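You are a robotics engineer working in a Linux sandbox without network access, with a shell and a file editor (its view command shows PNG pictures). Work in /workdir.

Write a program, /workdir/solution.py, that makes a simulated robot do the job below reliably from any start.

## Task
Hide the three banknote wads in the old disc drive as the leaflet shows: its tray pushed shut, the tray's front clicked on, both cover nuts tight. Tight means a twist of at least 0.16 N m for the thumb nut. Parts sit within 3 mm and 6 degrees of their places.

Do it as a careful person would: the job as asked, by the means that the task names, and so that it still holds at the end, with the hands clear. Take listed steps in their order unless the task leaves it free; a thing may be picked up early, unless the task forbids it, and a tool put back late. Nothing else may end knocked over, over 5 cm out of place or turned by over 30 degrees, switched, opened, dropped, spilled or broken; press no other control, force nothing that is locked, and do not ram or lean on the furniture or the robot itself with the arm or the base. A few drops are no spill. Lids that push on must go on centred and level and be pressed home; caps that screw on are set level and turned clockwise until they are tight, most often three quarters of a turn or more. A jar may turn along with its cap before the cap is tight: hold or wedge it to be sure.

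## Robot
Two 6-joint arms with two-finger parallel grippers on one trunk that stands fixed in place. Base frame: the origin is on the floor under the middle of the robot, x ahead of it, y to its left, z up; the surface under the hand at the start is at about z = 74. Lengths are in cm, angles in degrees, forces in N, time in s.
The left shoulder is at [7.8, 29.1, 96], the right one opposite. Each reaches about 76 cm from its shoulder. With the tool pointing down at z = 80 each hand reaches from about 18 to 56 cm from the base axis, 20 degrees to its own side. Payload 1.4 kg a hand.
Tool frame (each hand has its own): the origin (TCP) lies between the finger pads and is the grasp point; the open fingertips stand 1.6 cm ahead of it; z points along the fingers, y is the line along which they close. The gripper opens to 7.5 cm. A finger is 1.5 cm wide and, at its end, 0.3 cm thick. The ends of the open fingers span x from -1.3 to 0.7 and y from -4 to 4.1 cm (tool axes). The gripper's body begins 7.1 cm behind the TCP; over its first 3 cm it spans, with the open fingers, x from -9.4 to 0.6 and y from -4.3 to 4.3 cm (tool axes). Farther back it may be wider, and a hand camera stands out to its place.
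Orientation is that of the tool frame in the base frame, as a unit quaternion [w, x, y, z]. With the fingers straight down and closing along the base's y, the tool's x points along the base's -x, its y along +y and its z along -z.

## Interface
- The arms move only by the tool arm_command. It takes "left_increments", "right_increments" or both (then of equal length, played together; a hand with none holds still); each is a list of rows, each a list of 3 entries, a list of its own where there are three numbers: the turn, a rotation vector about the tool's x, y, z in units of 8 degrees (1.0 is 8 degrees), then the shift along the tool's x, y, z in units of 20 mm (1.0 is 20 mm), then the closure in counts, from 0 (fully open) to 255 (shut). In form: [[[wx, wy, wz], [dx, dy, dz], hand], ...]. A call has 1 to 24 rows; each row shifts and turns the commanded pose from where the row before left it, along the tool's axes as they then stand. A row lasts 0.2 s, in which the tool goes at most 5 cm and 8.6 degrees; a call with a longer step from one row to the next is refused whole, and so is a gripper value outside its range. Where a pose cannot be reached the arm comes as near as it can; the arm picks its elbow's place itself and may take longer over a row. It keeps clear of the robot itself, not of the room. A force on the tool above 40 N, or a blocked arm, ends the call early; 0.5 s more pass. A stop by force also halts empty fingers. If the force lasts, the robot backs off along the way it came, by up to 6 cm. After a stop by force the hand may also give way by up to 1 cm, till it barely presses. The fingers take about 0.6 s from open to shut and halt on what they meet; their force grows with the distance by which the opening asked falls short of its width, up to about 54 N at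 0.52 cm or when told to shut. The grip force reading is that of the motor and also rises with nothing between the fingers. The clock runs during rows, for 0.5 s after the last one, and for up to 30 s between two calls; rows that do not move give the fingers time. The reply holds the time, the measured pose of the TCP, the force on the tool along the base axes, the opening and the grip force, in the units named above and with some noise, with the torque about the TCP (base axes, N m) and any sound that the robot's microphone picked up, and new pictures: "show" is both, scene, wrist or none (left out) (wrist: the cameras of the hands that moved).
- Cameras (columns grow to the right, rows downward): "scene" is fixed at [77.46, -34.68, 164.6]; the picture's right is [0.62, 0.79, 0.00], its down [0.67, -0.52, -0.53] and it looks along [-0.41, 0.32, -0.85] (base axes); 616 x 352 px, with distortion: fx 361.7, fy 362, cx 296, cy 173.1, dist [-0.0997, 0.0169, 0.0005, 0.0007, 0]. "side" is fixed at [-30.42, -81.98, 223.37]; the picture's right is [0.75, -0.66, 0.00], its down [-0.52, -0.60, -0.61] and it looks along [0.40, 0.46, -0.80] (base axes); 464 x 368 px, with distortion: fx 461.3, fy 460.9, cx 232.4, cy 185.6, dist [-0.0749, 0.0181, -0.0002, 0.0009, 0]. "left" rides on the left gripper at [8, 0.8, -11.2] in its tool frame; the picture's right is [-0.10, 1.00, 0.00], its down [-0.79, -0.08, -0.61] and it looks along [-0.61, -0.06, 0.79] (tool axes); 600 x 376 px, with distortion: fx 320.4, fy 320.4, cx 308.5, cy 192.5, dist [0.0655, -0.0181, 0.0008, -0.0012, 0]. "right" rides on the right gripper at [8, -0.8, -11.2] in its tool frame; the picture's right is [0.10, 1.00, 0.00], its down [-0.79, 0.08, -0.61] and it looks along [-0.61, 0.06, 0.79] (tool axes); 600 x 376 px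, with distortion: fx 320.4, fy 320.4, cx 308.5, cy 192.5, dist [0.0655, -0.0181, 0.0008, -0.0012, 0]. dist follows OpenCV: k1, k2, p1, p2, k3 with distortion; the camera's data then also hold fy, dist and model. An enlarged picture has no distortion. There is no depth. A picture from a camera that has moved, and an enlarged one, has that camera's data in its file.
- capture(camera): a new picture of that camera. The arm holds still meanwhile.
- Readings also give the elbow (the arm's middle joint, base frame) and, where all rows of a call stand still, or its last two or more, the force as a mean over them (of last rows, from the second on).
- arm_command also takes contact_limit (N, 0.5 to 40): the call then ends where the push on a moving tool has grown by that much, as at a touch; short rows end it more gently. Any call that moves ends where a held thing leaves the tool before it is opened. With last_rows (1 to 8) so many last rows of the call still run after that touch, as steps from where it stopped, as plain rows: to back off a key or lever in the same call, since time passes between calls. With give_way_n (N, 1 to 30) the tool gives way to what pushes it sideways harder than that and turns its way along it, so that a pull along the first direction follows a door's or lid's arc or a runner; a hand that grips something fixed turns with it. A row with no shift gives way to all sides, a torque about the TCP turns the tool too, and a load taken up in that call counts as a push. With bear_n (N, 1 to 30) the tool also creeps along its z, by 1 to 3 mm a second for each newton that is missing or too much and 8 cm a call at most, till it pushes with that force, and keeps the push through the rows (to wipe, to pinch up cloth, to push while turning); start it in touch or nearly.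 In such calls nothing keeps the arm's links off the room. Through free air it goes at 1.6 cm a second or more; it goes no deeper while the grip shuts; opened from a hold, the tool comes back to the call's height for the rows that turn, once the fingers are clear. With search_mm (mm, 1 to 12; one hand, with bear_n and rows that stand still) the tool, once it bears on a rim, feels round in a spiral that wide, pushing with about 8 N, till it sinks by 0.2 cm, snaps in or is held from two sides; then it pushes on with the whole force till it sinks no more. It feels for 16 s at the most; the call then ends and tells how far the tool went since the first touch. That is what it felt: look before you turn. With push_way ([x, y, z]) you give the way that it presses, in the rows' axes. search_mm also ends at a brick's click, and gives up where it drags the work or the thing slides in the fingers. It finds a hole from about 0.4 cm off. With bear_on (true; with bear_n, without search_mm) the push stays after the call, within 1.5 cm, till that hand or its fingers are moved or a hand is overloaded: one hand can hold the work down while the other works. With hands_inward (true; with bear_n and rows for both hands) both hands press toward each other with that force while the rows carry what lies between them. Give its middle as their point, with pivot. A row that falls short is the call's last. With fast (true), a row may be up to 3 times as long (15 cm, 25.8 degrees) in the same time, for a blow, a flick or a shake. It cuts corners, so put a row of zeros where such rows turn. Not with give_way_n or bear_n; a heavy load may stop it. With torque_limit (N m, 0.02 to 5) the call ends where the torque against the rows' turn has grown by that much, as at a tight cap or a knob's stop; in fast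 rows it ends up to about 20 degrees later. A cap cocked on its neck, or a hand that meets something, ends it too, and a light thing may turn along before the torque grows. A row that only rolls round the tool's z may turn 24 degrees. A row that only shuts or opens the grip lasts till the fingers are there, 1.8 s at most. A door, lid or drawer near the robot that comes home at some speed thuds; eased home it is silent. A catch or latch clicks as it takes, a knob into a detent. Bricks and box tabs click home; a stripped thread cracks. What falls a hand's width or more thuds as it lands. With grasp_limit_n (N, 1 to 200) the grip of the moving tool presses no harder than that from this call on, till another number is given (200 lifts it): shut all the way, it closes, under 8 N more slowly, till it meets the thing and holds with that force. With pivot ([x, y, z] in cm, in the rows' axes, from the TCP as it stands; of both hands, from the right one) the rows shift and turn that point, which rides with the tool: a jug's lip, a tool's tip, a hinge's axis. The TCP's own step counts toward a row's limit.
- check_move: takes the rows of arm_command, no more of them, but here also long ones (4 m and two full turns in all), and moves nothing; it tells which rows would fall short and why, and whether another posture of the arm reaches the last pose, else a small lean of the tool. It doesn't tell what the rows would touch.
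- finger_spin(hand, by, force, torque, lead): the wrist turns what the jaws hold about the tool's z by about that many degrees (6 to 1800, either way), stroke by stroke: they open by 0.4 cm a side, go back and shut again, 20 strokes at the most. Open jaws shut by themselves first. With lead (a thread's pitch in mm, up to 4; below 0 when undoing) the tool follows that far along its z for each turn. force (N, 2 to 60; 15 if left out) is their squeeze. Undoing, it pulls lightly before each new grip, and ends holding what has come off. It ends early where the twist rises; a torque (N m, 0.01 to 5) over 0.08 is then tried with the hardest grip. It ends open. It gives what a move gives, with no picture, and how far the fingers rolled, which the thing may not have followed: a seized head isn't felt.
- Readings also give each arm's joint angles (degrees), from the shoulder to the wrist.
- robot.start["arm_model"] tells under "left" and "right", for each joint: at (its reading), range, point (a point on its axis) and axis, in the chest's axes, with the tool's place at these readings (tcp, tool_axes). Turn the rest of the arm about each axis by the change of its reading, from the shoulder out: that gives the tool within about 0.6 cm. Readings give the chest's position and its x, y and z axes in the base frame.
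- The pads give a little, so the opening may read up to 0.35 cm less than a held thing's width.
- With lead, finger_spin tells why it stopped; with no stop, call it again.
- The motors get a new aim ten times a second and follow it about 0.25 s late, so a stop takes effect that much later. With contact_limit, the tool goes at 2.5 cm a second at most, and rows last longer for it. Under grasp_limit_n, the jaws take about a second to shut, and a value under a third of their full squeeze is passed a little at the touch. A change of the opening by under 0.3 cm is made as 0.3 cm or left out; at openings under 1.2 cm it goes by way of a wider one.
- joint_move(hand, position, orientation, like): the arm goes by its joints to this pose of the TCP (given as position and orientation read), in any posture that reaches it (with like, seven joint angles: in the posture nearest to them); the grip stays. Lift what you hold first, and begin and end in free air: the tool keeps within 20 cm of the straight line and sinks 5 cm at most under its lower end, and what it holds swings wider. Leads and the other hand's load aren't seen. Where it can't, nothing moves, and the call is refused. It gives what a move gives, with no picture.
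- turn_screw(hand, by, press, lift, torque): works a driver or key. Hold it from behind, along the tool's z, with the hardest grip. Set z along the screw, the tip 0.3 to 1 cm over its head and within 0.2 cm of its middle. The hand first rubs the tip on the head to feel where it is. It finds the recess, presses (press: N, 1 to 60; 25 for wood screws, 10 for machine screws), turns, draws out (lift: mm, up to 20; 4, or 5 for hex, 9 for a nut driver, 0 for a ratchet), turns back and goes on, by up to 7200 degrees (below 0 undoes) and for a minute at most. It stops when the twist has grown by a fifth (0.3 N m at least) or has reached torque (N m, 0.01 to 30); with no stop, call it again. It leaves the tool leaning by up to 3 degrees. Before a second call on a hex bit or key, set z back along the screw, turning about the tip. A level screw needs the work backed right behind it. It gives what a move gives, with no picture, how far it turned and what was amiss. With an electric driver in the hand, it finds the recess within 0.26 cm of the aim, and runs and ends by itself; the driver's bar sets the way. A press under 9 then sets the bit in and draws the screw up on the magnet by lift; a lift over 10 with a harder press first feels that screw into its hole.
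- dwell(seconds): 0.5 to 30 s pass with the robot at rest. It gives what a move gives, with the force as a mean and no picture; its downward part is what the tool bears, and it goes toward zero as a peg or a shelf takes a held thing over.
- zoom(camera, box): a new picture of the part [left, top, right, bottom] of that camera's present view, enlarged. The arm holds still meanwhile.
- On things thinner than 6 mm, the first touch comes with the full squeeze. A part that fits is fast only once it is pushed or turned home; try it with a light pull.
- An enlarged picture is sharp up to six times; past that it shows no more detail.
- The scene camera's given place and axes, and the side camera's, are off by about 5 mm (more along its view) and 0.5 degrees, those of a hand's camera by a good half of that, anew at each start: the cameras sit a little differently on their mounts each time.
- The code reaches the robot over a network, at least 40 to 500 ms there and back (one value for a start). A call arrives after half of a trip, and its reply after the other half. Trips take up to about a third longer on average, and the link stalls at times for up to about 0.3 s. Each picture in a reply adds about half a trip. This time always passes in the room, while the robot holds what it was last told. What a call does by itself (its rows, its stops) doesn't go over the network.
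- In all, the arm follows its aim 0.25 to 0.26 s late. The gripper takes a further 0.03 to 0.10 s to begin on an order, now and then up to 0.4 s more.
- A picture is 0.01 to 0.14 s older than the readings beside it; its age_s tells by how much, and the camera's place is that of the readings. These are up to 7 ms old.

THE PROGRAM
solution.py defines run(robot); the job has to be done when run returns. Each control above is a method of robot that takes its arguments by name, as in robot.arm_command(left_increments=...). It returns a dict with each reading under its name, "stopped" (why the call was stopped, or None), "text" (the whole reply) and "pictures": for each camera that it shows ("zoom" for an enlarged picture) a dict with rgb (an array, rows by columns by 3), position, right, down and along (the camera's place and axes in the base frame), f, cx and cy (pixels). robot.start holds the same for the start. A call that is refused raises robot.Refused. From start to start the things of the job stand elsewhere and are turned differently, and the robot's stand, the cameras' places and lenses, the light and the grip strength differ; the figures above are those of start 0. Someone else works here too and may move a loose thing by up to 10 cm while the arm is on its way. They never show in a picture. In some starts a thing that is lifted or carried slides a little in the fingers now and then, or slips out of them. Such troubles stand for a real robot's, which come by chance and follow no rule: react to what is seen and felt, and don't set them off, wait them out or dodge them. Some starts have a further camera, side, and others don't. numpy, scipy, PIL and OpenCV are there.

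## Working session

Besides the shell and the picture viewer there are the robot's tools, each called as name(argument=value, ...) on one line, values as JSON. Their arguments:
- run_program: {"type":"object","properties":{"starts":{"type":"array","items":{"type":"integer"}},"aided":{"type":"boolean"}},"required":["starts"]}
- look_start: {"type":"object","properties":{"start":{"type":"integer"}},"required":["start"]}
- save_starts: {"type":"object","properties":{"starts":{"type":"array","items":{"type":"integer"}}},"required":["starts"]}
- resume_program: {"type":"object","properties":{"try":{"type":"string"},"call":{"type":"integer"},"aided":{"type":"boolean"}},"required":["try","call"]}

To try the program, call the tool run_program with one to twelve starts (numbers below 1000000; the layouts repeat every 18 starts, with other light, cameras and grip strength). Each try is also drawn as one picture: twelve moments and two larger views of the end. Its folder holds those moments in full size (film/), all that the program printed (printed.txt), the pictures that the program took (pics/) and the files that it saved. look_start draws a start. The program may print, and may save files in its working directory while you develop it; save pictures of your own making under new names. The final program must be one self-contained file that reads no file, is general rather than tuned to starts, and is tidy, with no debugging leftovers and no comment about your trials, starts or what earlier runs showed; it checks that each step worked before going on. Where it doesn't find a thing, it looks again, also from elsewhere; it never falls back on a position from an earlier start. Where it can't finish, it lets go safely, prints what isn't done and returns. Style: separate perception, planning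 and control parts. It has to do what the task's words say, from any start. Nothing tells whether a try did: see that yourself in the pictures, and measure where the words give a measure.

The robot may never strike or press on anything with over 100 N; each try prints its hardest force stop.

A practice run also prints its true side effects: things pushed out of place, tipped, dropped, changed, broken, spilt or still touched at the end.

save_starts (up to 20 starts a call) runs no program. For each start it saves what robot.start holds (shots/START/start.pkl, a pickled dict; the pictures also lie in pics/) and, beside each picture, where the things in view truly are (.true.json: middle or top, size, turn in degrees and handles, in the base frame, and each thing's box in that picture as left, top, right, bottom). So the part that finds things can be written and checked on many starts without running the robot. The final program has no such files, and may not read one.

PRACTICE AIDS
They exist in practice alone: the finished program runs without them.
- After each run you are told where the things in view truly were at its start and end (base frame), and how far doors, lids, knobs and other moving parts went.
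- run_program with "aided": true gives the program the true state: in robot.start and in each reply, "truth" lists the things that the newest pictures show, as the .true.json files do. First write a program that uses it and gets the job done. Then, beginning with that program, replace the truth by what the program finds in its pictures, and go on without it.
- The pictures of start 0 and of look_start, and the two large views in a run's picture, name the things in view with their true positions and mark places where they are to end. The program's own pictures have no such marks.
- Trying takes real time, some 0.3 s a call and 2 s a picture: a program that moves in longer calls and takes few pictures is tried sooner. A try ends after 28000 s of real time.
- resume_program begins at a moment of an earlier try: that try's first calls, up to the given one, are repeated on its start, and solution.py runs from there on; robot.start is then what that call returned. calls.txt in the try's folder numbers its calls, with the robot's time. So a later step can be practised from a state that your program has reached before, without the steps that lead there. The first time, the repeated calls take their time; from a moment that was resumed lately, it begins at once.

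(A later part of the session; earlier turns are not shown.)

```bash
cd /workdir && cat src/f_find.py
```

```text
class Part:
    """A loose part: what it looks like, how it is held and put in, and what is known of where it is.

    holds: frames in the part, each at the fingertips' lowest point with y along their closing, and the width there.
    approach: the offsets from the goal by which it is brought in. rests: the ways it can lie on a level surface.
    The last look either has seen it, or shows that it is gone, or can't tell. A missed part has to be searched for;
    it has stayed if it is then found where it was.
    """

    def __init__(self, name, shape, goal, holds, squeeze, approach, rests=(np.eye(4),), symmetry=180):
        self.name, self.shape, self.goal, self.rests, self.symmetry = name, shape, goal, rests, symmetry
        self.holds, self.squeeze, self.approach = holds, squeeze, np.array(approach, float)
        self.radius = np.linalg.norm(shape.points[:, :2], axis=1).max()
        self.pose, self.doubt, self.grasp, self.tone, self.last_view = None, None, None, None, None
        self.seen = self.gone = self.missed = self.stayed = self.inspected = self.slid = False

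    @property
    def holder(self):
        return self.grasp and self.grasp.arm

    def rest_at(self, place):
        """The way of lying that comes nearest to this pose."""
        return max(self.rests, key=lambda rest: rest[2, :3] @ place[2, :3])

    def levelled(self, place):
        """This pose without its lean."""
        rest = self.rest_at(place)
        return flat_pose(*place[:3, 3], yaw_of(place @ inverse(rest))) @ pose(R=rest[:3, :3])

    def trade(self, other):
        """Swaps what is known of this part and of one that looks like it."""
        for name in ("pose", "doubt", "tone"):
            mine = getattr(self, name)
            setattr(self, name, getattr(other, name))
            setattr(other, name, mine)

    def body(self, slack=None):
        return Body(self.shape, self.pose, None if slack is None else self.doubt + slack, self.holder is not None)

    def stand(self):
        """The room taken by the rails that the part lies on at first."""
        (x0, y0, _), (x1, y1, _) = self.shape.corners[[0, -1]]
        return Body(Shape([((x0, x1), (y0, y1), (-STAND_HEIGHT, -0.05), WOOD)]), self.pose)

    def is_unsure(self):
        """Whether it has slid in the hand and is too slender for the hand's camera to tell just how."""
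        return self.slid and self.shape is FRONT

    def lying_spread(self, place, shift, lift, tilt, yaw):
        """The covariance, along the part's axes, of a part that lies on a level surface."""
        A = adjoint(pose(R=place[:3, :3].T))
        return A @ spread((shift, shift, lift), (tilt, tilt, yaw if self.symmetry else 0.1)) @ A.T

    def held_spread(self, slide):
        """The covariance, along the part's axes, of a part that may have slid so far between the pads."""
        A = adjoint(inverse(self.pose) @ pose(PAD_MIDDLE))
        return A @ spread(np.array([1, 0.3, 1]) * slide, np.array([3, 12, 3]) * slide) @ A.T

    def goals(self, yaw=0.0):
        """The poses that count as its goal: any turn of a round part, else the one nearest to this yaw."""
        if not self.symmetry:
            return [self.goal @ flat_pose(0, 0, 0, angle) for angle in range(0, 360, 30)]
        flip = self.shape is CARD and abs(wrap(yaw - yaw_of(self.goal))) > 90
        return [self.goal @ flat_pose(0, 0, 0, 180 * flip)]


class Scene:
    """The board, the drive with its tray, the loose parts and the stands that some of them lay on."""

    def __init__(self, parts):
        self.parts, self.tray_out, self.stands = parts, TRAY_TRAVEL, []

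    def fixed(self):
        tray = pose((0, -self.tray_out, 0))
        return [Body(BOARD), Body(DRIVE), Body(TRAY, tray), Body(TRAY_BED, tray)]

    def lying(self, but=None):
        return [part for part in self.parts if part is not but and part.pose is not None and part.holder is None]

    def solids(self, but=None):
        return self.fixed() + [part.body() for part in self.lying(but)]

    def near(self, points, margin, but):
        """The solids that come within margin of the box round these points."""
        low, high = points.min(0) - margin, points.max(0) + margin
        outlines = ((body, body.corners()[:, :len(low)]) for body in self.solids(but) + self.stands)
        return [body for body, outline in outlines if (outline.min(0) < high).all() and (outline.max(0) > low).all()]

    def settled(self, part, place):
        """The pose in which a part comes to lie if it is let down from this level one: it may lean on things."""
        box = apply(pose(R=flat_pose(0, 0, 0, -yaw_of(place))[:3, :3] @ place[:3, :3]), part.shape.corners)
        spots = apply(flat_pose(*place[:3, 3], yaw_of(place)), grid(*(steps(r - 0.3, 0.25) for r in box.max(0)[:2]), [0]))
        eye = place[:3, 3] - UP * 2000
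        rays = unit(spots - eye)
        underside = eye[2] + rays[:, 2] * part.shape.cast(apply(inverse(place), eye), rays @ place[:3, :3])[0]
        lifts = np.c_[spots[:, :2] - place[:2, 3], self.surface(spots[:, :2], part) - underside]
        planes = ConvexHull(np.vstack([lifts[np.isfinite(underside)], -50 * UP])).equations
        *normal, offset = min(planes[planes[:, 2] > 0.05], key=lambda plane: -plane[3] / plane[2])
        tilt = np.degrees(np.cross(UP, normal)) * (normal[2] < 0.999)
        return pose(place[:3, 3] - UP * offset / normal[2], turn(*tilt) @ place[:3, :3])

    def clearance(self, points, but=None):
        """Least distance, up to 2 cm, from these points to the table, anything on it, the leaflet or the wall."""
        x, y, z = points.T
        room = min(z.min() + BOARD_THICKNESS, (BOARD_X[1] + 2.5 + 0.5 * z - x).min(), BOARD_Y[1] + 9 - y.max())
        return min(2.0, room, *(body.shape.distance(apply(inverse(body.pose), points)).min()
                                for body in self.near(points, 2, but)))

    def surface(self, places, but=None):
        """Height of what lies uppermost at each of these places (x, y)."""
        heights, eye = np.full(len(places), -BOARD_THICKNESS), np.r_[np.mean(places, axis=0), 2000]
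        rays = unit(np.c_[places, np.zeros(len(places))] - eye)
        for body in self.near(places, 0.5, but):
            back = inverse(body.pose)
            depth = body.shape.cast(apply(back, eye), rays @ back[:3, :3].T)[0]
            heights = np.maximum(heights, eye[2] + depth * rays[:, 2])
        return heights


def locate_board(picture, scene):
    """The world's pose in the robot's base frame, from the fixed camera, and how well it matches."""
    camera, height = camera_pose(picture), TABLE_TOP + BOARD_THICKNESS
    view = View(picture, inverse(pose((47, 0, height))) @ camera)
    A = adjoint(inverse(view.carrier))
    doubt = A @ spread((25, 25, 0.1), (0.05, 0.05, 15)) @ A.T + spread(0.6, 0.5)
    match = register(view, scene.solids(), doubt, 24, steps(15, 3), heights=(0,), tries=5)
    world, eye = camera @ inverse(view.carrier), camera[:3, 3]
    middle = eye + (world[:3, 3] - eye) * (height - eye[2]) / (world[2, 3] - eye[2])
    return flat_pose(*middle, yaw_of(world)), match


def tone(view, body, others):
    """A body's colour, as logarithms of red and blue over green less those of the board.

    It is None where most of the body is hidden or would look like what lies behind it, as black does on shaded steel.
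    """
    pixels = view.pixels(apply(view.to_camera(body), body.shape.corners))
    pixels = grid(*np.linspace(pixels.min(0), pixels.max(0), 36).T)
    rays = unit(np.c_[(pixels - view.centre) / view.focal, np.ones(len(pixels))])
    (depth, paint), (other_depth, other_paint) = view.cast([body], rays), view.cast(others, rays)
    within = view.shows(pixels) & np.isfinite(depth)
    alike = (abs(paint - other_paint).sum(1) < 30) | ((other_paint == STEEL).all(1) & (body.shape is FRONT))
    own = within & (depth < other_depth) & ~alike
    places = grid(np.arange(*BOARD_X, 1.3)[1:-1], np.arange(*BOARD_Y, 1.3)[1:-1], [0])
    board, bare = view.colours(Body(BOARD), places, [*others, body])
    if own.sum() < max(30, 0.35 * within.sum()) or bare.sum() < 20:
        return None
    colour = np.log((np.median(view.sample(pixels[None])[0][own], axis=0) + 1) / (np.median(board[bare], axis=0) + 1))
    return colour[[0, 2]] - colour[1]


def yellowness(colour):
    return colour[0] + 0.4 * colour[1]


def looks_like(part, colour):
    """Tells the black front from a shadow on the blue board, and a wad from one of the other colour."""
    if colour is None:
        return False
    if part.shape is FRONT:
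        return colour[0] - colour[1] > 0.2
    if part.shape in (THICK_WAD, SLIM_WAD):
        return colour[1] < -0.25 and (part.tone is None or abs(yellowness(colour) - yellowness(part.tone)) < 0.12)
    return True


def sort_wads(first, second, slim):
    """Makes the yellowest of the three wads the slim one, and the thick one nearer to the tray the first."""
    yellowest = max((first, second, slim), key=lambda wad: yellowness(wad.tone))
    if yellowest is not slim:
        yellowest.trade(slim)
        for wad in (yellowest, slim):
            wad.pose = flat_pose(*wad.pose[:2, 3], 0, yaw_of(wad.pose)) @ wad.rests[0]
            wad.doubt = wad.doubt + wad.lying_spread(wad.pose, 0.2, 0.1, 0.2, 1)
    if first.pose[1, 3] > second.pose[1, 3]:
        first.trade(second)


def numerals_side(view, body):
    """Above zero if a wad's dark numerals lie on its -x side, as in the leaflet."""
    (near, near_seen), (far, far_seen) = (
        view.colours(body, grid(side * np.arange(1.3, 2.3, 0.1), steps(1.9, 0.1), body.shape.high[-1:, 2]), [body])
        for side in SIDES)
    seen = near_seen & far_seen
    return np.log(far[seen, 0].mean() / near[seen, 0].mean()) if seen.sum() > 100 else 0.0


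def candidates(view, part, scene, centre, reach, highest):
    """Likely places of a part within reach of centre, from a coarse scan of the view."""
    found, tile = [], 14.0
    for middle in centre + grid(*(steps(max(0.0, r - tile / 2), tile) for r in np.broadcast_to(reach, 2))):
        local = apply(inverse(view.camera), np.c_[middle + grid(steps(5, 2.5), steps(5, 2.5)), np.zeros(25)])
        shown = (local[:, 2] > 3) & view.shows(view.pixels(local))
        if shown.sum() < 2:
            continue
        seen_at, distance = apply(view.camera, local[shown]).mean(0), np.linalg.norm(local[shown], axis=1).mean()
        small = view.reduced(int(np.ceil(min(part.radius, 6) * view.focal[0] / distance / 45)))
        step = 2.5 * distance / small.focal[0]
        places = middle + grid(steps(tile / 2, step), steps(tile / 2, step))
        places = np.c_[places, scene.surface(places, part)]
        places = places[(places[:, 2] < highest) & (places[:, 0] < BOARD_X[1] - 1)]
        yaws = np.arange(0, min(180, part.symmetry + 1), 9 if part.radius < 6 else 6)
        for yaw, rest in itertools.product(yaws, part.rests[:3]) if len(places) else ():
            body = Body(part.shape, flat_pose(*seen_at, yaw) @ rest)
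            edges = body.edges(small, [body, Body(GROUND)]).thinned(50)
            scores = small.scan([edges], (places - seen_at) @ view.camera[:3, :3])
            found += [(scores[k], flat_pose(*places[k], yaw)) for k in peaks(scores, places, 2, part.radius)]
    if not found:
        return []
    apart = np.array([np.r_[place[:2, 3], part.radius / 2 * np.cos(np.radians(2 * yaw_of(place) + (0, 90)))]
                      for _, place in found])
    return [found[k][1] for k in peaks([score for score, _ in found], apart, 6, 0.5 * part.radius)]


def fit_part(view, part, scene, place, tilt=0.2):
    """Fits a part that lies near this pose, with the camera held fixed."""
    tilt += min(8.0, tilt_of(place @ inverse(part.rest_at(place))))
    on_stand = part.rests[0][2, 3] > -part.shape.corners[:, 2].min()
    body = Body(part.shape, place, part.lying_spread(place, 1.0, 0.03 + 0.2 * on_stand + tilt / 12, tilt, 8))
    track(view, [body], spread(1e-3, 1e-3), (7, 5, 3, 2, 1.5), scene.solids(part))
    return body


def let_down(view, part, scene, place):
    """Where a part comes to lie that shows in the view as it would at this level pose."""
    eye, sights = view.camera[:3, 3], apply(place, part.shape.corners) - view.camera[:3, 3]
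    for _ in range(3):
        corners = apply(scene.settled(part, place), part.shape.corners)
        seen = eye + sights * (corners[:, 2:] - eye[2]) / sights[:, 2:]
        before, after = ((points - points.mean(0)) @ (1, 1j, 0) for points in (corners, seen))
        place = pose(seen.mean(0), turn(z=np.angle(np.vdot(before, after), deg=True))) @ shifted(place, -corners.mean(0))
    return scene.settled(part, place)


def fit_any_way_up(view, part, scene, place):
    """The best fit of a part near this pose in each of the ways it can lie."""
    asides, floor = (-0.5, 0, 0.5) if len(part.rests) > 1 else (0,), place @ inverse(part.rest_at(place))
    return [max((fit_part(view, part, scene, floor @ flat_pose(aside, 0, 0, yaw) @ rest) for aside in asides),
                key=lambda body: body.evidence) for rest in part.rests for yaw in (0, 180)]


def fit_lengthwise(view, part, scene, place):
    """The best fit of a long part that may lie some way off this pose along its length."""
    level = part.levelled(place)
    return max((fit_part(view, part, scene, scene.settled(part, level @ pose((0, along, 0)))) for along in steps(7, 0.7)),
               key=lambda body: body.evidence)


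def is_seen_through(view, body, solids):
    """Whether the view shows edges that the body would hide if it were truly there."""
    hidden, found = 0.0, 0.0
    for solid in solids:
        edges = solid.edges(view, solids)
        local = apply(view.to_camera(solid), edges.points)
        behind = view.cast([body], unit(local))[0] < np.linalg.norm(local, axis=1) - 0.02
        hidden += edges.in_picture(view)[2][behind].sum()
        found += edges.search(view, 1.5)[2][behind].sum()
    return found > 0.55 * hidden + 2


def search(view, part, scene, centre, reach, highest=0.1):
    """The best fit of a part within reach of centre, on a surface no higher than highest, or None."""
    def plausible(body):
        if view.share_shown(body) < (0.45 if part.radius > 7 else 0.8):
            return False
        solids = scene.solids(part)
        return (looks_like(part, tone(view, body, solids)) and not is_seen_through(view, body, solids)
                and scene.clearance(apply(body.pose, np.vstack([part.shape.points, inside])), part) > -0.45)

    inside, fits = (part.shape.corners + part.shape.corners.mean(0) * 9) / 10, []
    for place, rest in itertools.product(candidates(view, part, scene, centre, reach, highest), part.rests[:3]):
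        level = fit_part(view, part, scene, place @ rest)
        leaning = fit_part(view, part, scene, let_down(view, part, scene, place @ rest), 12) if highest > 1 else level
        fits.append(leaning if leaning.match > level.match + 0.06 else level)
    for body in sorted(fits, key=lambda fit: -fit.evidence):
        if body.match < 0.4 or not plausible(body):
            continue
        if part.shape is FRONT:
            body = fit_lengthwise(view, part, scene, body.pose)
        if part.symmetry > 180:
            body = max([body, *fit_any_way_up(view, part, scene, body.pose)], key=lambda fit: fit.evidence)
        if part.shape in (THICK_WAD, SLIM_WAD) and numerals_side(view, body) < 0:
            body = fit_part(view, part, scene, body.pose @ flat_pose(0, 0, 0, 180))
        if body.match > (0.5 if part.shape is FRONT else 0.6):
            return body
    return None


class Eye:
    """A hand's camera. Each look tells where the hand and the parts in view truly are."""

    BOARD_SLACK = spread((0.1, 0.1, 0.02), (0.05, 0.05, 0.4))

    def __init__(self, arm, other, scene, picture):
        self.arm, self.other, self.scene = arm, other, scene
        self.mount = find_mount(picture, inverse(arm.read_pose) @ camera_pose(picture), arm.opening)[0]
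        self.view, self.match = None, 0.0

    def look(self, picture):
        """Takes in a picture. Returns False if it shows the scene otherwise than expected."""
        arm = self.arm
        expected, doubt = arm.filter.expect(arm.joints, arm.lean)
        self.view = view = View(picture, expected, self.mount)
        view.hide_gripper(arm.opening)
        view.hide_other_hand(self.other.tool, self.other.opening)
        fixed = self.scene.fixed()
        fixed[0].spread = self.BOARD_SLACK
        parts = {part: part.body(part.held_spread(0.03) if part.holder else part.lying_spread(part.pose, 0.05, 0.02, 0.1, 0.4))
                 for part in self.scene.parts if part.pose is not None and part.holder in (None, arm) and not part.missed}
        for part, body in parts.items():
            if body.held:
                self._find_in_hand(part, body, fixed)
        bodies = fixed + [body for body in parts.values() if view.share_shown(body) > 0]
        self.match = self._place_camera(bodies, doubt)
        in_shade = any(body.held and body.shape is COVER for body in bodies)
        placed = self.match >= (0.3 if in_shade else 0.4)
        if placed:
            arm.filter.learn(view.carrier, view.doubt)
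        else:
            view.carrier = expected
        for part, body in parts.items():
            if placed or body.held:
                self._note(part, body)
        may_be_hidden = any(part.missed and part.radius > 9 for part in self.scene.parts)
        return placed or may_be_hidden or sum(body.seen for body in bodies if not body.held) < 50

    def _find_in_hand(self, part, body, fixed):
        """Looks further afield for a held part, unless it looks just as it did in the last view."""
        def fit(place, slide, reaches=(7, 5, 3, 2, 1.5)):
            trial = Body(part.shape, place, part.doubt + part.held_spread(slide), held=True)
            track(self.view, [trial], spread(1e-3, 1e-3), reaches, fixed)
            return trial

        earlier, part.last_view = part.last_view, self.view
        if earlier is not None and self.view.likeness(earlier, body) > 0.8:
            return
        staying, about = fit(part.pose, 0.06, (3, 2, 1.5)), pose(PAD_MIDDLE)
        slides = [about @ pose((x, 0, z), turn(y=angle)) @ inverse(about)
                  for x, z, angle in grid((-0.5, 0, 0.5), (0, 0.5), (-12, 0, 12))]
        best = max((fit(slide @ part.pose, 0.4) for slide in slides), key=lambda trial: trial.match)
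        if best.match > max(0.4, staying.match + 0.12):
            body.pose, body.spread = best.pose, part.doubt + part.held_spread(0.3)
            part.slid |= abs(best.corners() - part.body().corners()).max() > 0.45
        else:
            body.pose, body.spread = staying.pose, part.doubt + part.held_spread(0.06)

    def _place_camera(self, bodies, doubt):
        view, resting = self.view, [body for body in bodies if not body.held]
        sigma = np.sqrt(np.diag(doubt))
        reach = 2.5 * (sigma[:3].max() + np.radians(sigma[3:].max()) * max(0.0, view.carrier[2, 3]))
        expected, places = view.carrier, [body.pose for body in bodies]
        if reach < 0.6:
            track(view, bodies, doubt)
            if overall_match(resting) > 0.55:
                return overall_match(resting)
            view.carrier = expected
            for body, place in zip(bodies, places):
                body.pose = place
        wide = reach > 2.5
        register(view, bodies, doubt, np.clip(reach, 1.2, 7), steps(2.5 * sigma[3:].max() - 2, 3) if wide else (0,),
                 heights=(-2, 0, 2) if wide else (-0.5, 0.5), coarse=2 if wide else 1, tries=5 if wide else 3)
        return overall_match(resting)

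    def _note(self, part, body):
        part.seen = body.match > 0.45 and body.seen > 1.5 * part.radius
        part.gone = body.match < 0.2 and body.seen > 18
        if part.seen:
            part.pose, part.doubt = body.pose, body.doubt


def find(views, part, scene, centre, reach, highest=0.1, wary=True):
    """Searches these views for a part and notes its best fit. Returns whether there is one.

    Any dark gap looks a little like the black front, so a wary search asks for more evidence of it.
    """
    fits = [(search(view, part, scene, np.array(centre, float), reach, highest), view) for view in views]
    fits = [(body, view) for body, view in fits if body is not None and body.evidence > 20 * (wary and part.shape is FRONT)]
    if fits:
        body, view = max(fits, key=lambda fit: fit[0].evidence)
        part.stayed = part.missed and np.linalg.norm((body.pose - part.pose)[:3, 3]) < 0.4
        part.pose, part.doubt = body.pose, body.doubt + part.lying_spread(body.pose, 0.25, 0.05, 0.2, 1.5)
        part.seen, part.gone, part.missed, part.inspected = True, False, False, False
        part.tone = tone(view, body, scene.solids(part)) if part.tone is None else part.tone
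    return bool(fits)


def find_in_air(view, part, scene, place):
    """Where a view shows a part that the other hand holds out at about this place."""
    fits = [Body(part.shape, moved(place, np.r_[aside, 0, 0, 0, 0, 0]), spread(0.35, 2)) for aside in (-0.4, 0, 0.4)]
    for body in fits:
        track(view, [body], spread(1e-3, 1e-3), (10, 7, 5, 3, 2), scene.solids(), [view.carrier, place])
    best = max(fits, key=lambda body: body.evidence)
    return best.pose if best.match > 0.5 else place


def find_tray(view, scene):
    """How far the tray stands out of the drive, and how well it matches there."""
    board, drive, tray, bed = scene.fixed()
    shifts = np.outer(scene.tray_out - np.arange(0, TRAY_TRAVEL + 0.1, 0.1), (0, 1, 0))
    scores = view.scan([body.edges(view, [board, drive, tray, bed]) for body in (tray, bed)], shifts @ view.camera[:3, :3])
    tray.pose = bed.pose = shifted(tray.pose, shifts[scores.argmax()])
    tray.spread = bed.spread = spread((0.03, 0.5, 0.03), 0.1)
    match = track(view, [tray, bed], spread(1e-3, 1e-3), others=[board, drive])
    return -np.average([tray.pose[1, 3], bed.pose[1, 3]], weights=[1 / tray.doubt[1, 1], 1 / bed.doubt[1, 1]]), match
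```

```bash
cd /workdir && cat src/g_plan.py src/h_arm.py
```

```text
# ======================================================================================================================
# Planning
# ======================================================================================================================

COMFORT = np.array([10, 10, 35, 8, 10, 12, 8])
PITCHES, COVER_PITCHES = np.arange(-10, 51, 5), np.arange(-20, 46, 5)
BLINDING_PITCH = 35  # beyond this lean, a held cover hides the drive from the hand's camera
FIRST_TURN, TIGHT = -48, 0.16


def front_holds(rest, places):
    """Holds from above on the tray front as it lies in this way, at these places along it."""
    width, _, height = np.ptp(apply(rest, FRONT.corners), axis=0)
    return [(inverse(rest) @ flat_pose(0, y, height - 0.76, yaw), width) for y in places for yaw in (90, 270)]


def make_parts():
    """The loose parts in the leaflet's order."""
    def holds(height, widths, step=90):
        return [(flat_pose(0, 0, height, yaw), widths[yaw // 90 % len(widths)]) for yaw in range(0, 360, step)]

    on_stand = (pose((0, 0, STAND_HEIGHT)),)
    on_handle = [(flat_pose(0, y, 1.6, yaw), 1.82) for y in (0, -2.6, 2.6) for yaw in (90, 270)]
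    return [*(Part("thick wad", THICK_WAD, pose((0, y, 0.26)), holds(0.2, (5.08, 6.48)), 15, [(0, 0, 2.2), (0, 0, 0.85)])
              for y in POCKETS),
            Part("circuit card", CARD, pose((0, -0.6, 1.5)), holds(0.35, (2.8,), 30), 25,
                 [(0, 0.3, 2.8), (0, 0.25, 1.0), (0, 0, 0.95)], on_stand),
            Part("slim wad", SLIM_WAD, pose((0, TRAY_MIDDLE, 3.05)), holds(0.12, (5.08, 6.48)), 15,
                 [(0, 0, 2.0), (0, 0, 0.6)], on_stand),
            Part("tray front", FRONT, flat_pose(0, -10.66, 3.44, -90), front_holds(UPRIGHT, (0,)), 25,
                 [(0, -0.4, 2.3), (0, -0.25, 0.8), (0, 0, 0.75)], (UPRIGHT, FACE_UP, FACE_DOWN, UPSIDE_DOWN), 360),
            Part("cover", COVER, pose((0, 0.17, 3.0)), on_handle, 50, [(-6, 0, 3.2), (0, 0, 3.0), (0, 0, 1.5)], symmetry=360),
            *(Part("thumb nut", NUT, pose((x, y, 4.4)), holds(0.35, (2.3,), 30), 60, [(0, 0, 2.2), (0, 0, 1.25)], symmetry=0)
              for x, y in STUDS)]


def pitched(pitch):
    """The tool leaning by pitch toward +x, with the pads' middle over the origin and its lowest point at height 0."""
    R = turn(y=-pitch) @ DOWN
    lowest = (finger_points(0, 1, FINGER_SECTIONS[:1, 0]) @ R.T)[:, 2].min()
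    return pose((-(R @ PAD_MIDDLE)[0], 0, -lowest), R)


def strain(arm, tools):
    """A cost for each tool pose that grows toward the arm's limits, the trunk, the other arm and barred postures."""
    shape, tools = np.shape(tools)[:-2], np.reshape(tools, (-1, 4, 4))
    joints = arm.filter.joints(tools)
    room = np.c_[arm.kinematics.room(joints), 3 * room_from_trunk(arm.kinematics.forward(joints))]
    cost = (np.maximum(0, 1 - room / COMFORT) ** 2).sum(-1) * 4 + np.where(room.min(-1) < 2, np.inf, 0)
    cost += sum(5 * np.exp(-((joints - posture) ** 2).sum(-1) / 25 ** 2) for posture in arm.barred)
    across = -np.sign(arm.kinematics.points[0, 1]) * apply(inverse(arm.filter.base), tools[:, :3, 3])[:, 1]
    return (cost + (np.maximum(0, across - 8) / 6) ** 2).reshape(shape)


class Grasp:
    """A way for one arm to hold a part: the tool's pose in the part and the width between the pads."""

    def __init__(self, arm, frame, width, pitch):
        self.arm, self.frame, self.width, self.pitch = arm, frame, width, pitch
        self.tool = frame @ pitched(pitch)
        self.cost = (pitch / 28) ** 2 + 0.3 * (width > 6) + 0.3 * abs(frame[1, 3])
        self.wide, self.loose = min(WIDEST, width + 1.5), min(WIDEST, width + 0.8)

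    def fits(self, opening):
        return abs(opening + 0.1 - self.width) < 0.4

    def is_free(self, scene, part, place, opening):
        """Whether the gripper has room with the part at this place; its tips may come near the floor."""
        points = apply(place @ self.tool, gripper_points(opening))
        low = points[:, 2] < points[:, 2].min() + 0.7
        return scene.clearance(points[low], part) > -0.05 and scene.clearance(points[~low], part) > 0.25

    def gets_round(self, scene, part, place):
        """Whether the fingers have room to go round the part at this place, if need be opened less wide."""
        if not self.is_free(scene, part, place, self.wide):
            self.wide = self.loose
        return self.is_free(scene, part, place, self.wide)


class Planner:
    """Chooses grasps, resting places, viewpoints and routes."""

    def __init__(self, arms, scene):
        self.arms, self.scene = arms, scene

    def grasps(self, holds, pitches=PITCHES):
        return [Grasp(arm, frame, width, pitch) for arm in self.arms for frame, width in holds for pitch in pitches]

    def grasps_on(self, part):
        if part.shape is not COVER:
            return self.grasps(part.holds)
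        grasps = self.grasps(part.holds, COVER_PITCHES)
        for grasp in grasps:
            grasp.cost += 3 * (grasp.pitch > BLINDING_PITCH)
        return grasps

    def costs(self, grasps, places):
        """What each grasp costs with the part at each of these places."""
        costs = np.tile([grasp.cost for grasp in grasps], (len(places), 1))
        for arm in self.arms:
            own = [k for k, grasp in enumerate(grasps) if grasp.arm is arm]
            tools = np.array(places)[:, None] @ np.array([grasps[k].tool for k in own]).reshape(-1, 4, 4)
            costs[:, own] += strain(arm, tools) + np.where(np.isinf(strain(arm, raised(tools, 6))), np.inf, 0)
        return costs

    def leg(self, part, grasps, start, ends, lift=0.0, twist=0.0, onward=0.0):
        """The cheapest way to carry a part from start to one of ends in one grasp: cost, grasp and end.

        The fingers let go lift above the end, after a twist about the vertical. A held part needs no start.
        onward is what each end costs afterwards.
        """
        stations = [ends, np.array(ends) @ flat_pose(0, 0, 0, twist)] + [[start]] * (start is not None)
        costs = sum(self.costs(grasps, places) for places in stations) / 2 + np.reshape(onward, (-1, 1))
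        for end, k in zip(*np.unravel_index(np.argsort(costs, axis=None), costs.shape)):
            grasp = grasps[k]
            if np.isinf(costs[end, k]):
                break
            if ((start is None or grasp.gets_round(self.scene, part, start))
                    and grasp.is_free(self.scene, part, raised(ends[end], lift), grasp.loose)):
                return costs[end, k], grasp, ends[end]
        return np.inf, None, None

    def bare_places(self, part, yaws):
        """Places on the board where the part could lie with room round it."""
        margin, step = (1.2, 1) if part.shape is COVER else (2.0, 2)
        cells = grid(np.arange(-30.0, 30), np.arange(-55.0, 55))
        bare = (abs(self.scene.surface(cells, part)) < 0.05).reshape(60, 110)
        half = abs(part.shape.corners).max(0)
        footprint = grid(*(np.linspace(-r, r, int(2 * r) + 2) for r in half[:2] + margin), [0])
        places = []
        for x, y, yaw in grid(np.arange(-15.0, 9, step), np.arange(-39.0, 34, step), yaws):
            row, column = np.round(apply(flat_pose(x + 30, y + 55, 0, yaw), footprint)[:, :2]).astype(int).T
            if bare[row.clip(0, 59), column.clip(0, 109)].all():
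                places.append(flat_pose(x, y, 0, yaw))
        return places

    def transfer(self, part):
        """The next carry toward a part's goal: a grasp, and the goal or a place on the board to change the grasp."""
        grasps, goals = self.grasps_on(part), part.goals(yaw_of(part.pose))
        ending = self.ending(part)
        cost, grasp, place = self.leg(part, grasps, part.pose, goals, *ending)
        if cost > 3:
            rest = pose((0, 0, -part.shape.corners[:, 2].min()))
            stops = [stop @ rest for stop in self.bare_places(part, range(0, 360, 30) if part.symmetry else (0,))]
            there = self.costs(grasps, stops) / 2 if stops else np.zeros((0, len(grasps)))
            totals = 2 + ((there + self.costs(grasps, [part.pose]) / 2).min(1)
                          + (there + self.costs(grasps, goals).min(0)).min(1))
            for k in np.argsort(totals)[:8]:
                if totals[k] < cost:
                    first, second = self.leg(part, grasps, part.pose, [stops[k]]), self.leg(part, grasps, stops[k], goals, *ending)
                    if first[1] is not None and second[0] + 1 < cost:
                        return first[1], stops[k], False
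        return grasp, place, True

    @staticmethod
    def still_suits(part, place):
        """Whether a held part, as it has come to sit in the fingers, can still be put at this place."""
        meant, actual = strain(part.holder, raised(place, 1) @ np.array([part.grasp.tool, inverse(part.pose)]))
        return actual < meant + 0.8 and not part.is_unsure()

    def goal_in_hand(self, part):
        """The goal that a held part can be taken to in its present grasp, or None."""
        goals = [goal for goal in part.goals(yaw_of(part.holder.tool @ part.pose)) if self.still_suits(part, goal)]
        if tilt_of(part.grasp.frame) > 45 or not goals:
            return None
        cost, _, goal = self.leg(part, [part.grasp], None, goals, *self.ending(part))
        return goal if cost < 10 else None

    def place_aside(self, part):
        """A place on the board where a held part can be laid down."""
        rest = pose(R=part.rest_at(inverse(part.grasp.frame))[:3, :3])
        rest = raised(rest, -apply(rest, part.shape.corners)[:, 2].min())
        places = [place @ rest for place in self.bare_places(part, range(0, 360, 30))]
        if not places:
            return None
        grasps = self.grasps_on(part)
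        onward = (self.costs(grasps, places) / 2 + self.costs(grasps, part.goals()).min(0)).min(1)
        return self.leg(part, [part.grasp], None, places, onward=np.minimum(onward, 8))[2]

    @staticmethod
    def ending(part):
        return 0.4 * (part.shape is FRONT), FIRST_TURN * (part.shape is NUT)

    def poke(self, places, headings):
        """The best way to touch these places, one after the other, with shut fingers."""
        grasps = self.grasps([(flat_pose(0, 0, 0, heading), 0.0) for heading in headings])
        return grasps[self.costs(grasps, places).sum(0).argmin()]

    def turn_over(self, front):
        """How to give the lying front a quarter turn: two hands' grasps, and its place in the air as it changes hands.

        Where it lies too awkwardly for that, only a grasp to lay it elsewhere is returned.
        """
        def costs(grasps):
            tools = in_base[:, None] @ np.array([grasp.tool for grasp in grasps])
            outward = -tools[..., 1, 2] * [np.sign(grasp.arm.kinematics.points[0, 1]) for grasp in grasps]
            return np.where((outward > 0.35) & (tools[..., 2, 2] < -0.45), self.costs(grasps, places), np.inf)

        rest, pitches = front.rest_at(front.pose), np.arange(-10, 31, 10)
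        gives = [grasp for grasp in self.grasps(front_holds(rest, (-5.3, 5.3)), pitches)
                 if grasp.gets_round(self.scene, front, front.pose)]
        takes = self.grasps(front_holds(FACE_UP if rest is UPSIDE_DOWN else UPRIGHT, (0,)), pitches)
        in_base = np.array([flat_pose(x, y, 87, yaw) @ pose(R=turn(y=tilt) @ rest[:3, :3]) for x, y, yaw, tilt
                            in grid((28, 34, 40), (-6, 0, 6), np.arange(0, 360, 15), (-52, -38, 38, 52))])
        places = self.arms[0].filter.base @ in_base
        if gives:
            totals = (costs(gives) + self.costs(gives, [front.pose]))[:, :, None] + costs(takes)[:, None]
            for row, k, m in zip(*np.unravel_index(np.argsort(totals, axis=None)[:3000], totals.shape)):
                if np.isfinite(totals[row, k, m]) and self.can_meet((gives[k], takes[m]), places[row]):
                    return gives[k], takes[m], places[row]
        grasps = self.grasps(front_holds(rest, (0, -2.7, 2.7, -5.3, 5.3)))
        return self.leg(front, grasps, front.pose, [raised(front.pose, 5)])[1], None, None

    def can_meet(self, grasps, place):
        """Whether two hands have room to come at a part in this place, and to draw back from it."""
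        first, second = (apply(place @ grasp.tool, gripper_points(grasp.wide + 1)) for grasp in grasps)
        return (grasps[0].arm is not grasps[1].arm and np.linalg.norm(first[:, None] - second, axis=2).min() > 2
                and all(strain(grasp.arm, place @ grasp.tool @ pose((0, 0, -10))) < 4 for grasp in grasps)
                and self.scene.clearance(np.vstack([first, second])) > 1.9)

    def stroke(self, nut):
        """A grasp on a nut that stands on its stud, the heading to start from and how far to turn in one go."""
        grasps, headings = self.grasps(nut.holds[:1]), np.arange(180, -181, -10)
        places = [nut.goal @ flat_pose(0, 0, 0, heading) for heading in headings]
        costs = self.costs(grasps, places)
        for row, k in zip(*np.nonzero(np.isfinite(costs))):
            if not grasps[k].is_free(self.scene, nut, places[row], grasps[k].wide):
                costs[row, k] = np.inf
        cost, first, count, k = min((costs[first:first + count + 1, k].max() + 20 / count, first, count, k)
                                    for first in range(len(headings) - 3) for k in range(len(grasps))
                                    for count in range(3, min(16, len(headings) - first)))
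        return (grasps[k], headings[first], 10 * count) if np.isfinite(cost) else (None, None, None)

    def viewpoint(self, points, eye, arms=None):
        """An arm and a tool pose with its camera at eye, from which these points are seen clear of the fingers."""
        angles = grid(np.arange(-165, 180, 15), np.arange(-20, 51, 7), (-24, -12, 0, 12, 24))
        tools = np.array([pose(eye, turn(z=yaw) @ turn(y=-pitch) @ turn(x=roll) @ DOWN) @ pose(-CAMERA_PLACE)
                          for yaw, pitch, roll in angles])
        x, y, z = np.moveaxis((np.array(points) - eye) @ tools[:, :3, :3], -1, 0)
        ahead, aside = np.degrees(np.arctan2(-x, z)), np.degrees(np.arctan2(y, np.hypot(x, z)))
        hidden = (np.maximum(0, abs(ahead - 21) - 9) / 3) ** 2 + (np.maximum(0, abs(aside) - 28) / 4) ** 2
        costs = hidden.mean(1) + ((angles[:, 1:] / 35) ** 2).sum(1)
        options = [(cost, arm, tool) for arm in arms or self.arms for cost, tool in zip(costs + strain(arm, tools), tools)]
        for cost, arm, tool in sorted(options, key=lambda option: option[0]):
            if cost < 15 and self.scene.clearance(apply(tool, gripper_points(WIDEST))) > 1.5:
                return arm, tool
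        return None, None

    def route(self, arm, target, load=None):
        """Tool poses to target that keep the gripper and its load above all that stands between."""
        points = gripper_points(arm.opening)
        if load is not None:
            points = np.vstack([points, load.body().corners()])
        start = arm.tool
        sweep = np.vstack([apply(tool, points)[:, :2] for tool in (start, target)])
        height = max(body.corners()[:, 2].max() for body in self.scene.near(sweep, 4, load) + [Body(COVER)]) + 1.5

        def clear(tool):
            return raised(tool, max(0.0, height - apply(tool, points)[:, 2].min()))

        for _ in range(5):
            first, last = arm.filter.joints(np.array([clear(start), clear(target)]))
            across = [clear(arm.filter.tool(joints)) for joints in np.linspace(first, last, int(abs(last - first).max() / 4) + 2)]
            if room_from_trunk(arm.kinematics.forward(arm.filter.joints(np.array(across)))).min() > 0.6:
                break
            height += 2.5
        return line(start, across[0]) + across[1:] + line(across[-1], target)

# ======================================================================================================================
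# Control
# ======================================================================================================================

class Mishap(Exception):
    """Something went otherwise than planned; the step is taken up again from what is then seen."""


class Arm:
    """Moves one arm along joint paths and knows where its tool truly is.

    Each joint's aim leads by the joint's friction. Commands are relative, so the aim is only reckoned; what the arm
    falls short by in free air, through drift or a load, goes to correct the reckoning.
    """

    PLAY = np.array([0.36, 0.85, 0.6, 0.37, 0.42, 0.38])
    ONSET = np.array([0.18, 0.05, 0.19, 0.22, 0.13, 0.15])
    EFFORT = np.array([0.24, 0.1, 0.24, 0.09, 0.07, 0.03])
    WEIGHTS = np.array([1, 1, 0.6, 0.14, 0.14, 0.2])
    STIFFNESS = np.radians([80, 80, 80, 40, 10, 10])

    def __init__(self, robot, name, world):
        start = robot.start
        chest = pose(start["chest position"], np.transpose(start["chest axes"]))
        self.robot, self.name = robot, name
        self.kinematics = Kinematics(start["arm_model"][name], chest)
        self.filter = PoseFilter(self.kinematics, inverse(world))
        self.snapped, self.barred = False, []
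        self._read(start)
        self.aim, self.closure = self.joints, 0

    def _read(self, reply):
        w, *vector = reply[self.name + "_orientation"]
        self.read_pose = pose(reply[self.name + "_position"], Rotation.from_quat([*vector, w]).as_matrix())
        self.joints = self.kinematics.solve(self.read_pose)
        self.opening, self.reply = reply[self.name + "_opening"], reply
        self.snapped |= "snap" in str(reply.get("heard"))

    @property
    def lean(self):
        return np.clip((self.aim - self.joints) / self.PLAY, -1, 1)

    @property
    def tool(self):
        return self.filter.tool(self.joints, self.lean)

    def jacobian(self, point=(0, 0, 0)):
        """The motion of a point of the tool, along the world's axes, for one degree of each joint."""
        return adjoint(pose(R=self.tool[:3, :3]) @ pose(-np.array(point))) @ self.kinematics.jacobian(self.joints)

    def send(self, aims, pace=1.0, **options):
        """Commands these joint aims one after the other."""
        if np.min(aims, axis=0)[2] < min(self.kinematics.straight_elbow + 7, self.aim[2] - 1):
            raise self.impasse("the pose is out of reach")
        poses = [self.kinematics.forward(self.aim)]
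        for aim in np.clip(aims, *(self.kinematics.limits + (0.7, -0.7)).T):
            twist = twist_between(poses[-1], self.kinematics.forward(aim))
            count = int(max(np.linalg.norm(twist[:3]) / 3.5, np.linalg.norm(twist[3:]) / 7) / pace) + 1
            poses += list(self.kinematics.forward(np.linspace(self.aim, aim, count + 1)[1:]))
            self.aim = aim
        twists = [twist_between(a, b) for a, b in zip(poses, poses[1:])]
        rows = [[list(twist[3:] / 8), list(twist[:3] / 2), self.closure] for twist in twists]
        for first in range(0, len(rows), 24):
            self._read(self.robot.arm_command(**{self.name + "_increments": rows[first:first + 24]}, **options))
            if self.reply["stopped"] or "out of reach" in self.reply["text"]:
                self.aim = self.joints
                raise Mishap(self.reply["stopped"]) if self.reply["stopped"] else self.impasse("the arm fell short")

    def impasse(self, reason):
        """A mishap that makes later plans keep away from the present posture."""
        self.barred.append(self.joints)
        return Mishap(reason)

    def lead(self, step):
        """How far ahead of a joint its aim must lie for it to make this step."""
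        return self.PLAY * np.tanh(step / self.ONSET)

    def _adapt(self, wanted, most):
        """Takes a share of what the joints are short of off the reckoned aim, more of a large lag. Returns the change."""
        size = np.linalg.norm(self.WEIGHTS * (self.jacobian() @ (wanted - self.joints)))
        change = (self.joints - wanted) * np.clip(size - 0.1, 0.25, most) / max(1.0, size)
        self.aim = self.aim + change
        return change

    def follow(self, tools, pace=1.0, free=True, **options):
        """Goes through these tool poses as far as it reaches; free tells that nothing is touched at their end."""
        postures = self.kinematics.solve(self.kinematics.forward(self.filter.joints(np.array(tools))), bend=12)
        aims, drift = [], 0.0
        for step, posture in zip(np.diff(np.vstack([self.joints, postures]), axis=0), postures):
            drift = 0.5 * drift + step
            aims.append(posture + self.lead(drift))
        self.send(aims, pace, **options)
        if free:
            self._adapt(postures[-1], 0.8)

    def glide(self, target, pace=1.0):
        self.follow(line(self.tool, target, 1.5 * pace), pace)

    def nudge(self, offset, wrench=np.zeros(6)):
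        """A small move along the world's axes with a force (N) and a torque (N m). Returns the posture meant."""
        J = self.jacobian()
        weighted = J * self.WEIGHTS[:, None]
        effort = self.EFFORT * np.exp(-np.linalg.norm(offset * self.WEIGHTS) / 0.4)
        step = np.linalg.solve(weighted.T @ weighted + np.diag(effort ** 2 + 1e-6), weighted.T @ (offset * self.WEIGHTS))
        torques = self.jacobian(PAD_MIDDLE).T @ np.r_[np.degrees(wrench[:3]) / 100, wrench[3:]]
        wanted = self.joints + step
        self.send([wanted + self.lead(step) + torques / self.STIFFNESS])
        return wanted

    @staticmethod
    def aside(offset, radius):
        """How far an offset moves the rim of a thing with this radius sideways."""
        return np.hypot(np.hypot(*offset[:2]), radius * np.radians(offset[5]))

    def settle(self, target, within=0.06, radius=3.0, tries=10):
        """Brings the tool to a nearby pose, as closely as it can in so many tries."""
        if np.linalg.norm(offset_between(self.tool, target)[:2]) > 2:
            self.glide(target, 0.5)
        adapted = np.zeros(6)
        for count in range(11):
            offset = offset_between(self.tool, target)
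            upright = abs(offset[2]) + radius * np.radians(np.hypot(*offset[3:5]))
            if self.aside(offset, radius) < within and upright < 2.2 * within:
                return
            if count >= tries and np.linalg.norm(offset[:3]) < 0.45:
                return
            if np.linalg.norm(offset[:2]) > 2.5:
                break
            offset[2] = max(offset[2], 0.7 * offset[2] - 0.15)
            adapted += self._adapt(self.nudge(offset), 0.25)
        self.aim = self.aim - adapted
        self.relax()
        raise self.impasse("the hand does not get where it should be")

    def lower(self, target, radius, within=0.08):
        """Sinks toward target in short steps, each only while over it, till it is there or blocked.

        Returns the height that is left.
        """
        stalls, side_push = 0, np.zeros(6)
        for count in range(24):
            offset = offset_between(self.tool, target)
            if offset[2] > -0.03 or stalls >= 5:
                break
            over = self.aside(offset, radius) < within * 1.04 ** count
            if stalls:
                side_push[:2] = np.clip(0.7 * side_push[:2] + 6 * offset[:2], -3, 3)
            offset[2] = max(offset[2] - 0.05, -0.3 if over or stalls else -0.02)
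            height = self.tool[2, 3]
            self.nudge(offset, side_push * (stalls > 0))
            if self.tool[2, 3] < height - 0.08:
                stalls = 0
            elif offset[2] < -0.05:
                stalls += 1
        return self.tool[2, 3] - target[2, 3]

    def push(self, target, way, most, stride=0.5):
        """Pushes toward target along a way, harder while nothing yields, up to most newtons or a snap.

        Returns the distance that is left.
        """
        force, way, snapped = 0.0, np.array(way, float), self.snapped
        for _ in range(80):
            offset = offset_between(self.tool, target)
            left = offset[:3] @ way
            if left < 0.03 or force > most or self.snapped != snapped:
                break
            step = min(left, stride)
            offset[:3] -= way * (left - step)
            self.nudge(offset, np.r_[way * force, 0, 0, 0])
            gone = left - offset_between(self.tool, target)[:3] @ way
            force = max(0.0, force + (1.0 + 0.12 * force) * np.clip(1 - gone / step, -1, 1))
        return left

    def bear(self, target, sink, press, torque=0.0):
        """Steps toward target in all but height, sinking a little, pressing down and twisting clockwise."""
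        offset = offset_between(self.tool, target)
        offset[2] = -sink
        self.nudge(offset, np.array([0, 0, -press, 0, 0, -torque]))

    def is_tied(self):
        """Whether what the hand holds stays down under a light pull."""
        start = self.tool
        for pull in (0, 1.5, 2.5, 3):
            self.bear(start, -0.13, -pull)
            if self.tool[2, 3] > start[2, 3] + 0.35:
                return False
        return True

    def turn_against(self, tools, torque):
        """Goes through these tool poses till the twist against them has grown by torque. Returns whether it did."""
        try:
            self.follow(tools, free=False, torque_limit=torque)
        except Mishap:
            return True
        return self.twist_about(apply(self.tool, PAD_MIDDLE)) > torque + 0.1

    def wring(self, point, enough):
        """Twists clockwise about the vertical through point, harder and harder. Returns the twist that is withstood."""
        start, angle, twists = self.tool, 0.0, [0.0, 0.0]
        for torque in np.minimum(np.arange(0.25, 0.8, 0.03), 0.55):
            self.bear(flat_pose(*point, angle - 1) @ pose(-point) @ start, 0.02, 2, torque)
            angle = offset_between(start, self.tool)[5]
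            twists.append(self.twist_about(point))
            if np.mean(twists[-3:]) > enough or angle < -45:
                break
        return np.mean(twists[-3:])

    def twist_about(self, point):
        """The torque on the tool about the vertical through this point."""
        force, torque = (np.array(self.reply[self.name + kind]) for kind in ("_contact_force", "_wrist_torque"))
        return torque[2] + np.cross(self.tool[:3, 3] - point, self.filter.base[:3, :3] @ force)[2] / 100

    def relax(self):
        self.send([self.joints])

    def open(self, opening):
        self.closure = int(np.clip(round(255 * (1 - opening / WIDEST)), 0, 255))
        self.send([self.aim])

    def shut(self, squeeze):
        self.closure = 255
        self.send([self.aim], grasp_limit_n=squeeze)

    def picture(self):
        """A picture from the hand's camera, with fresh readings. The joints' leads are eased so that none slips later."""
        self.send([self.aim - 0.5 * self.lean * self.PLAY], show="wrist")
        return self.reply["pictures"][self.name]
```

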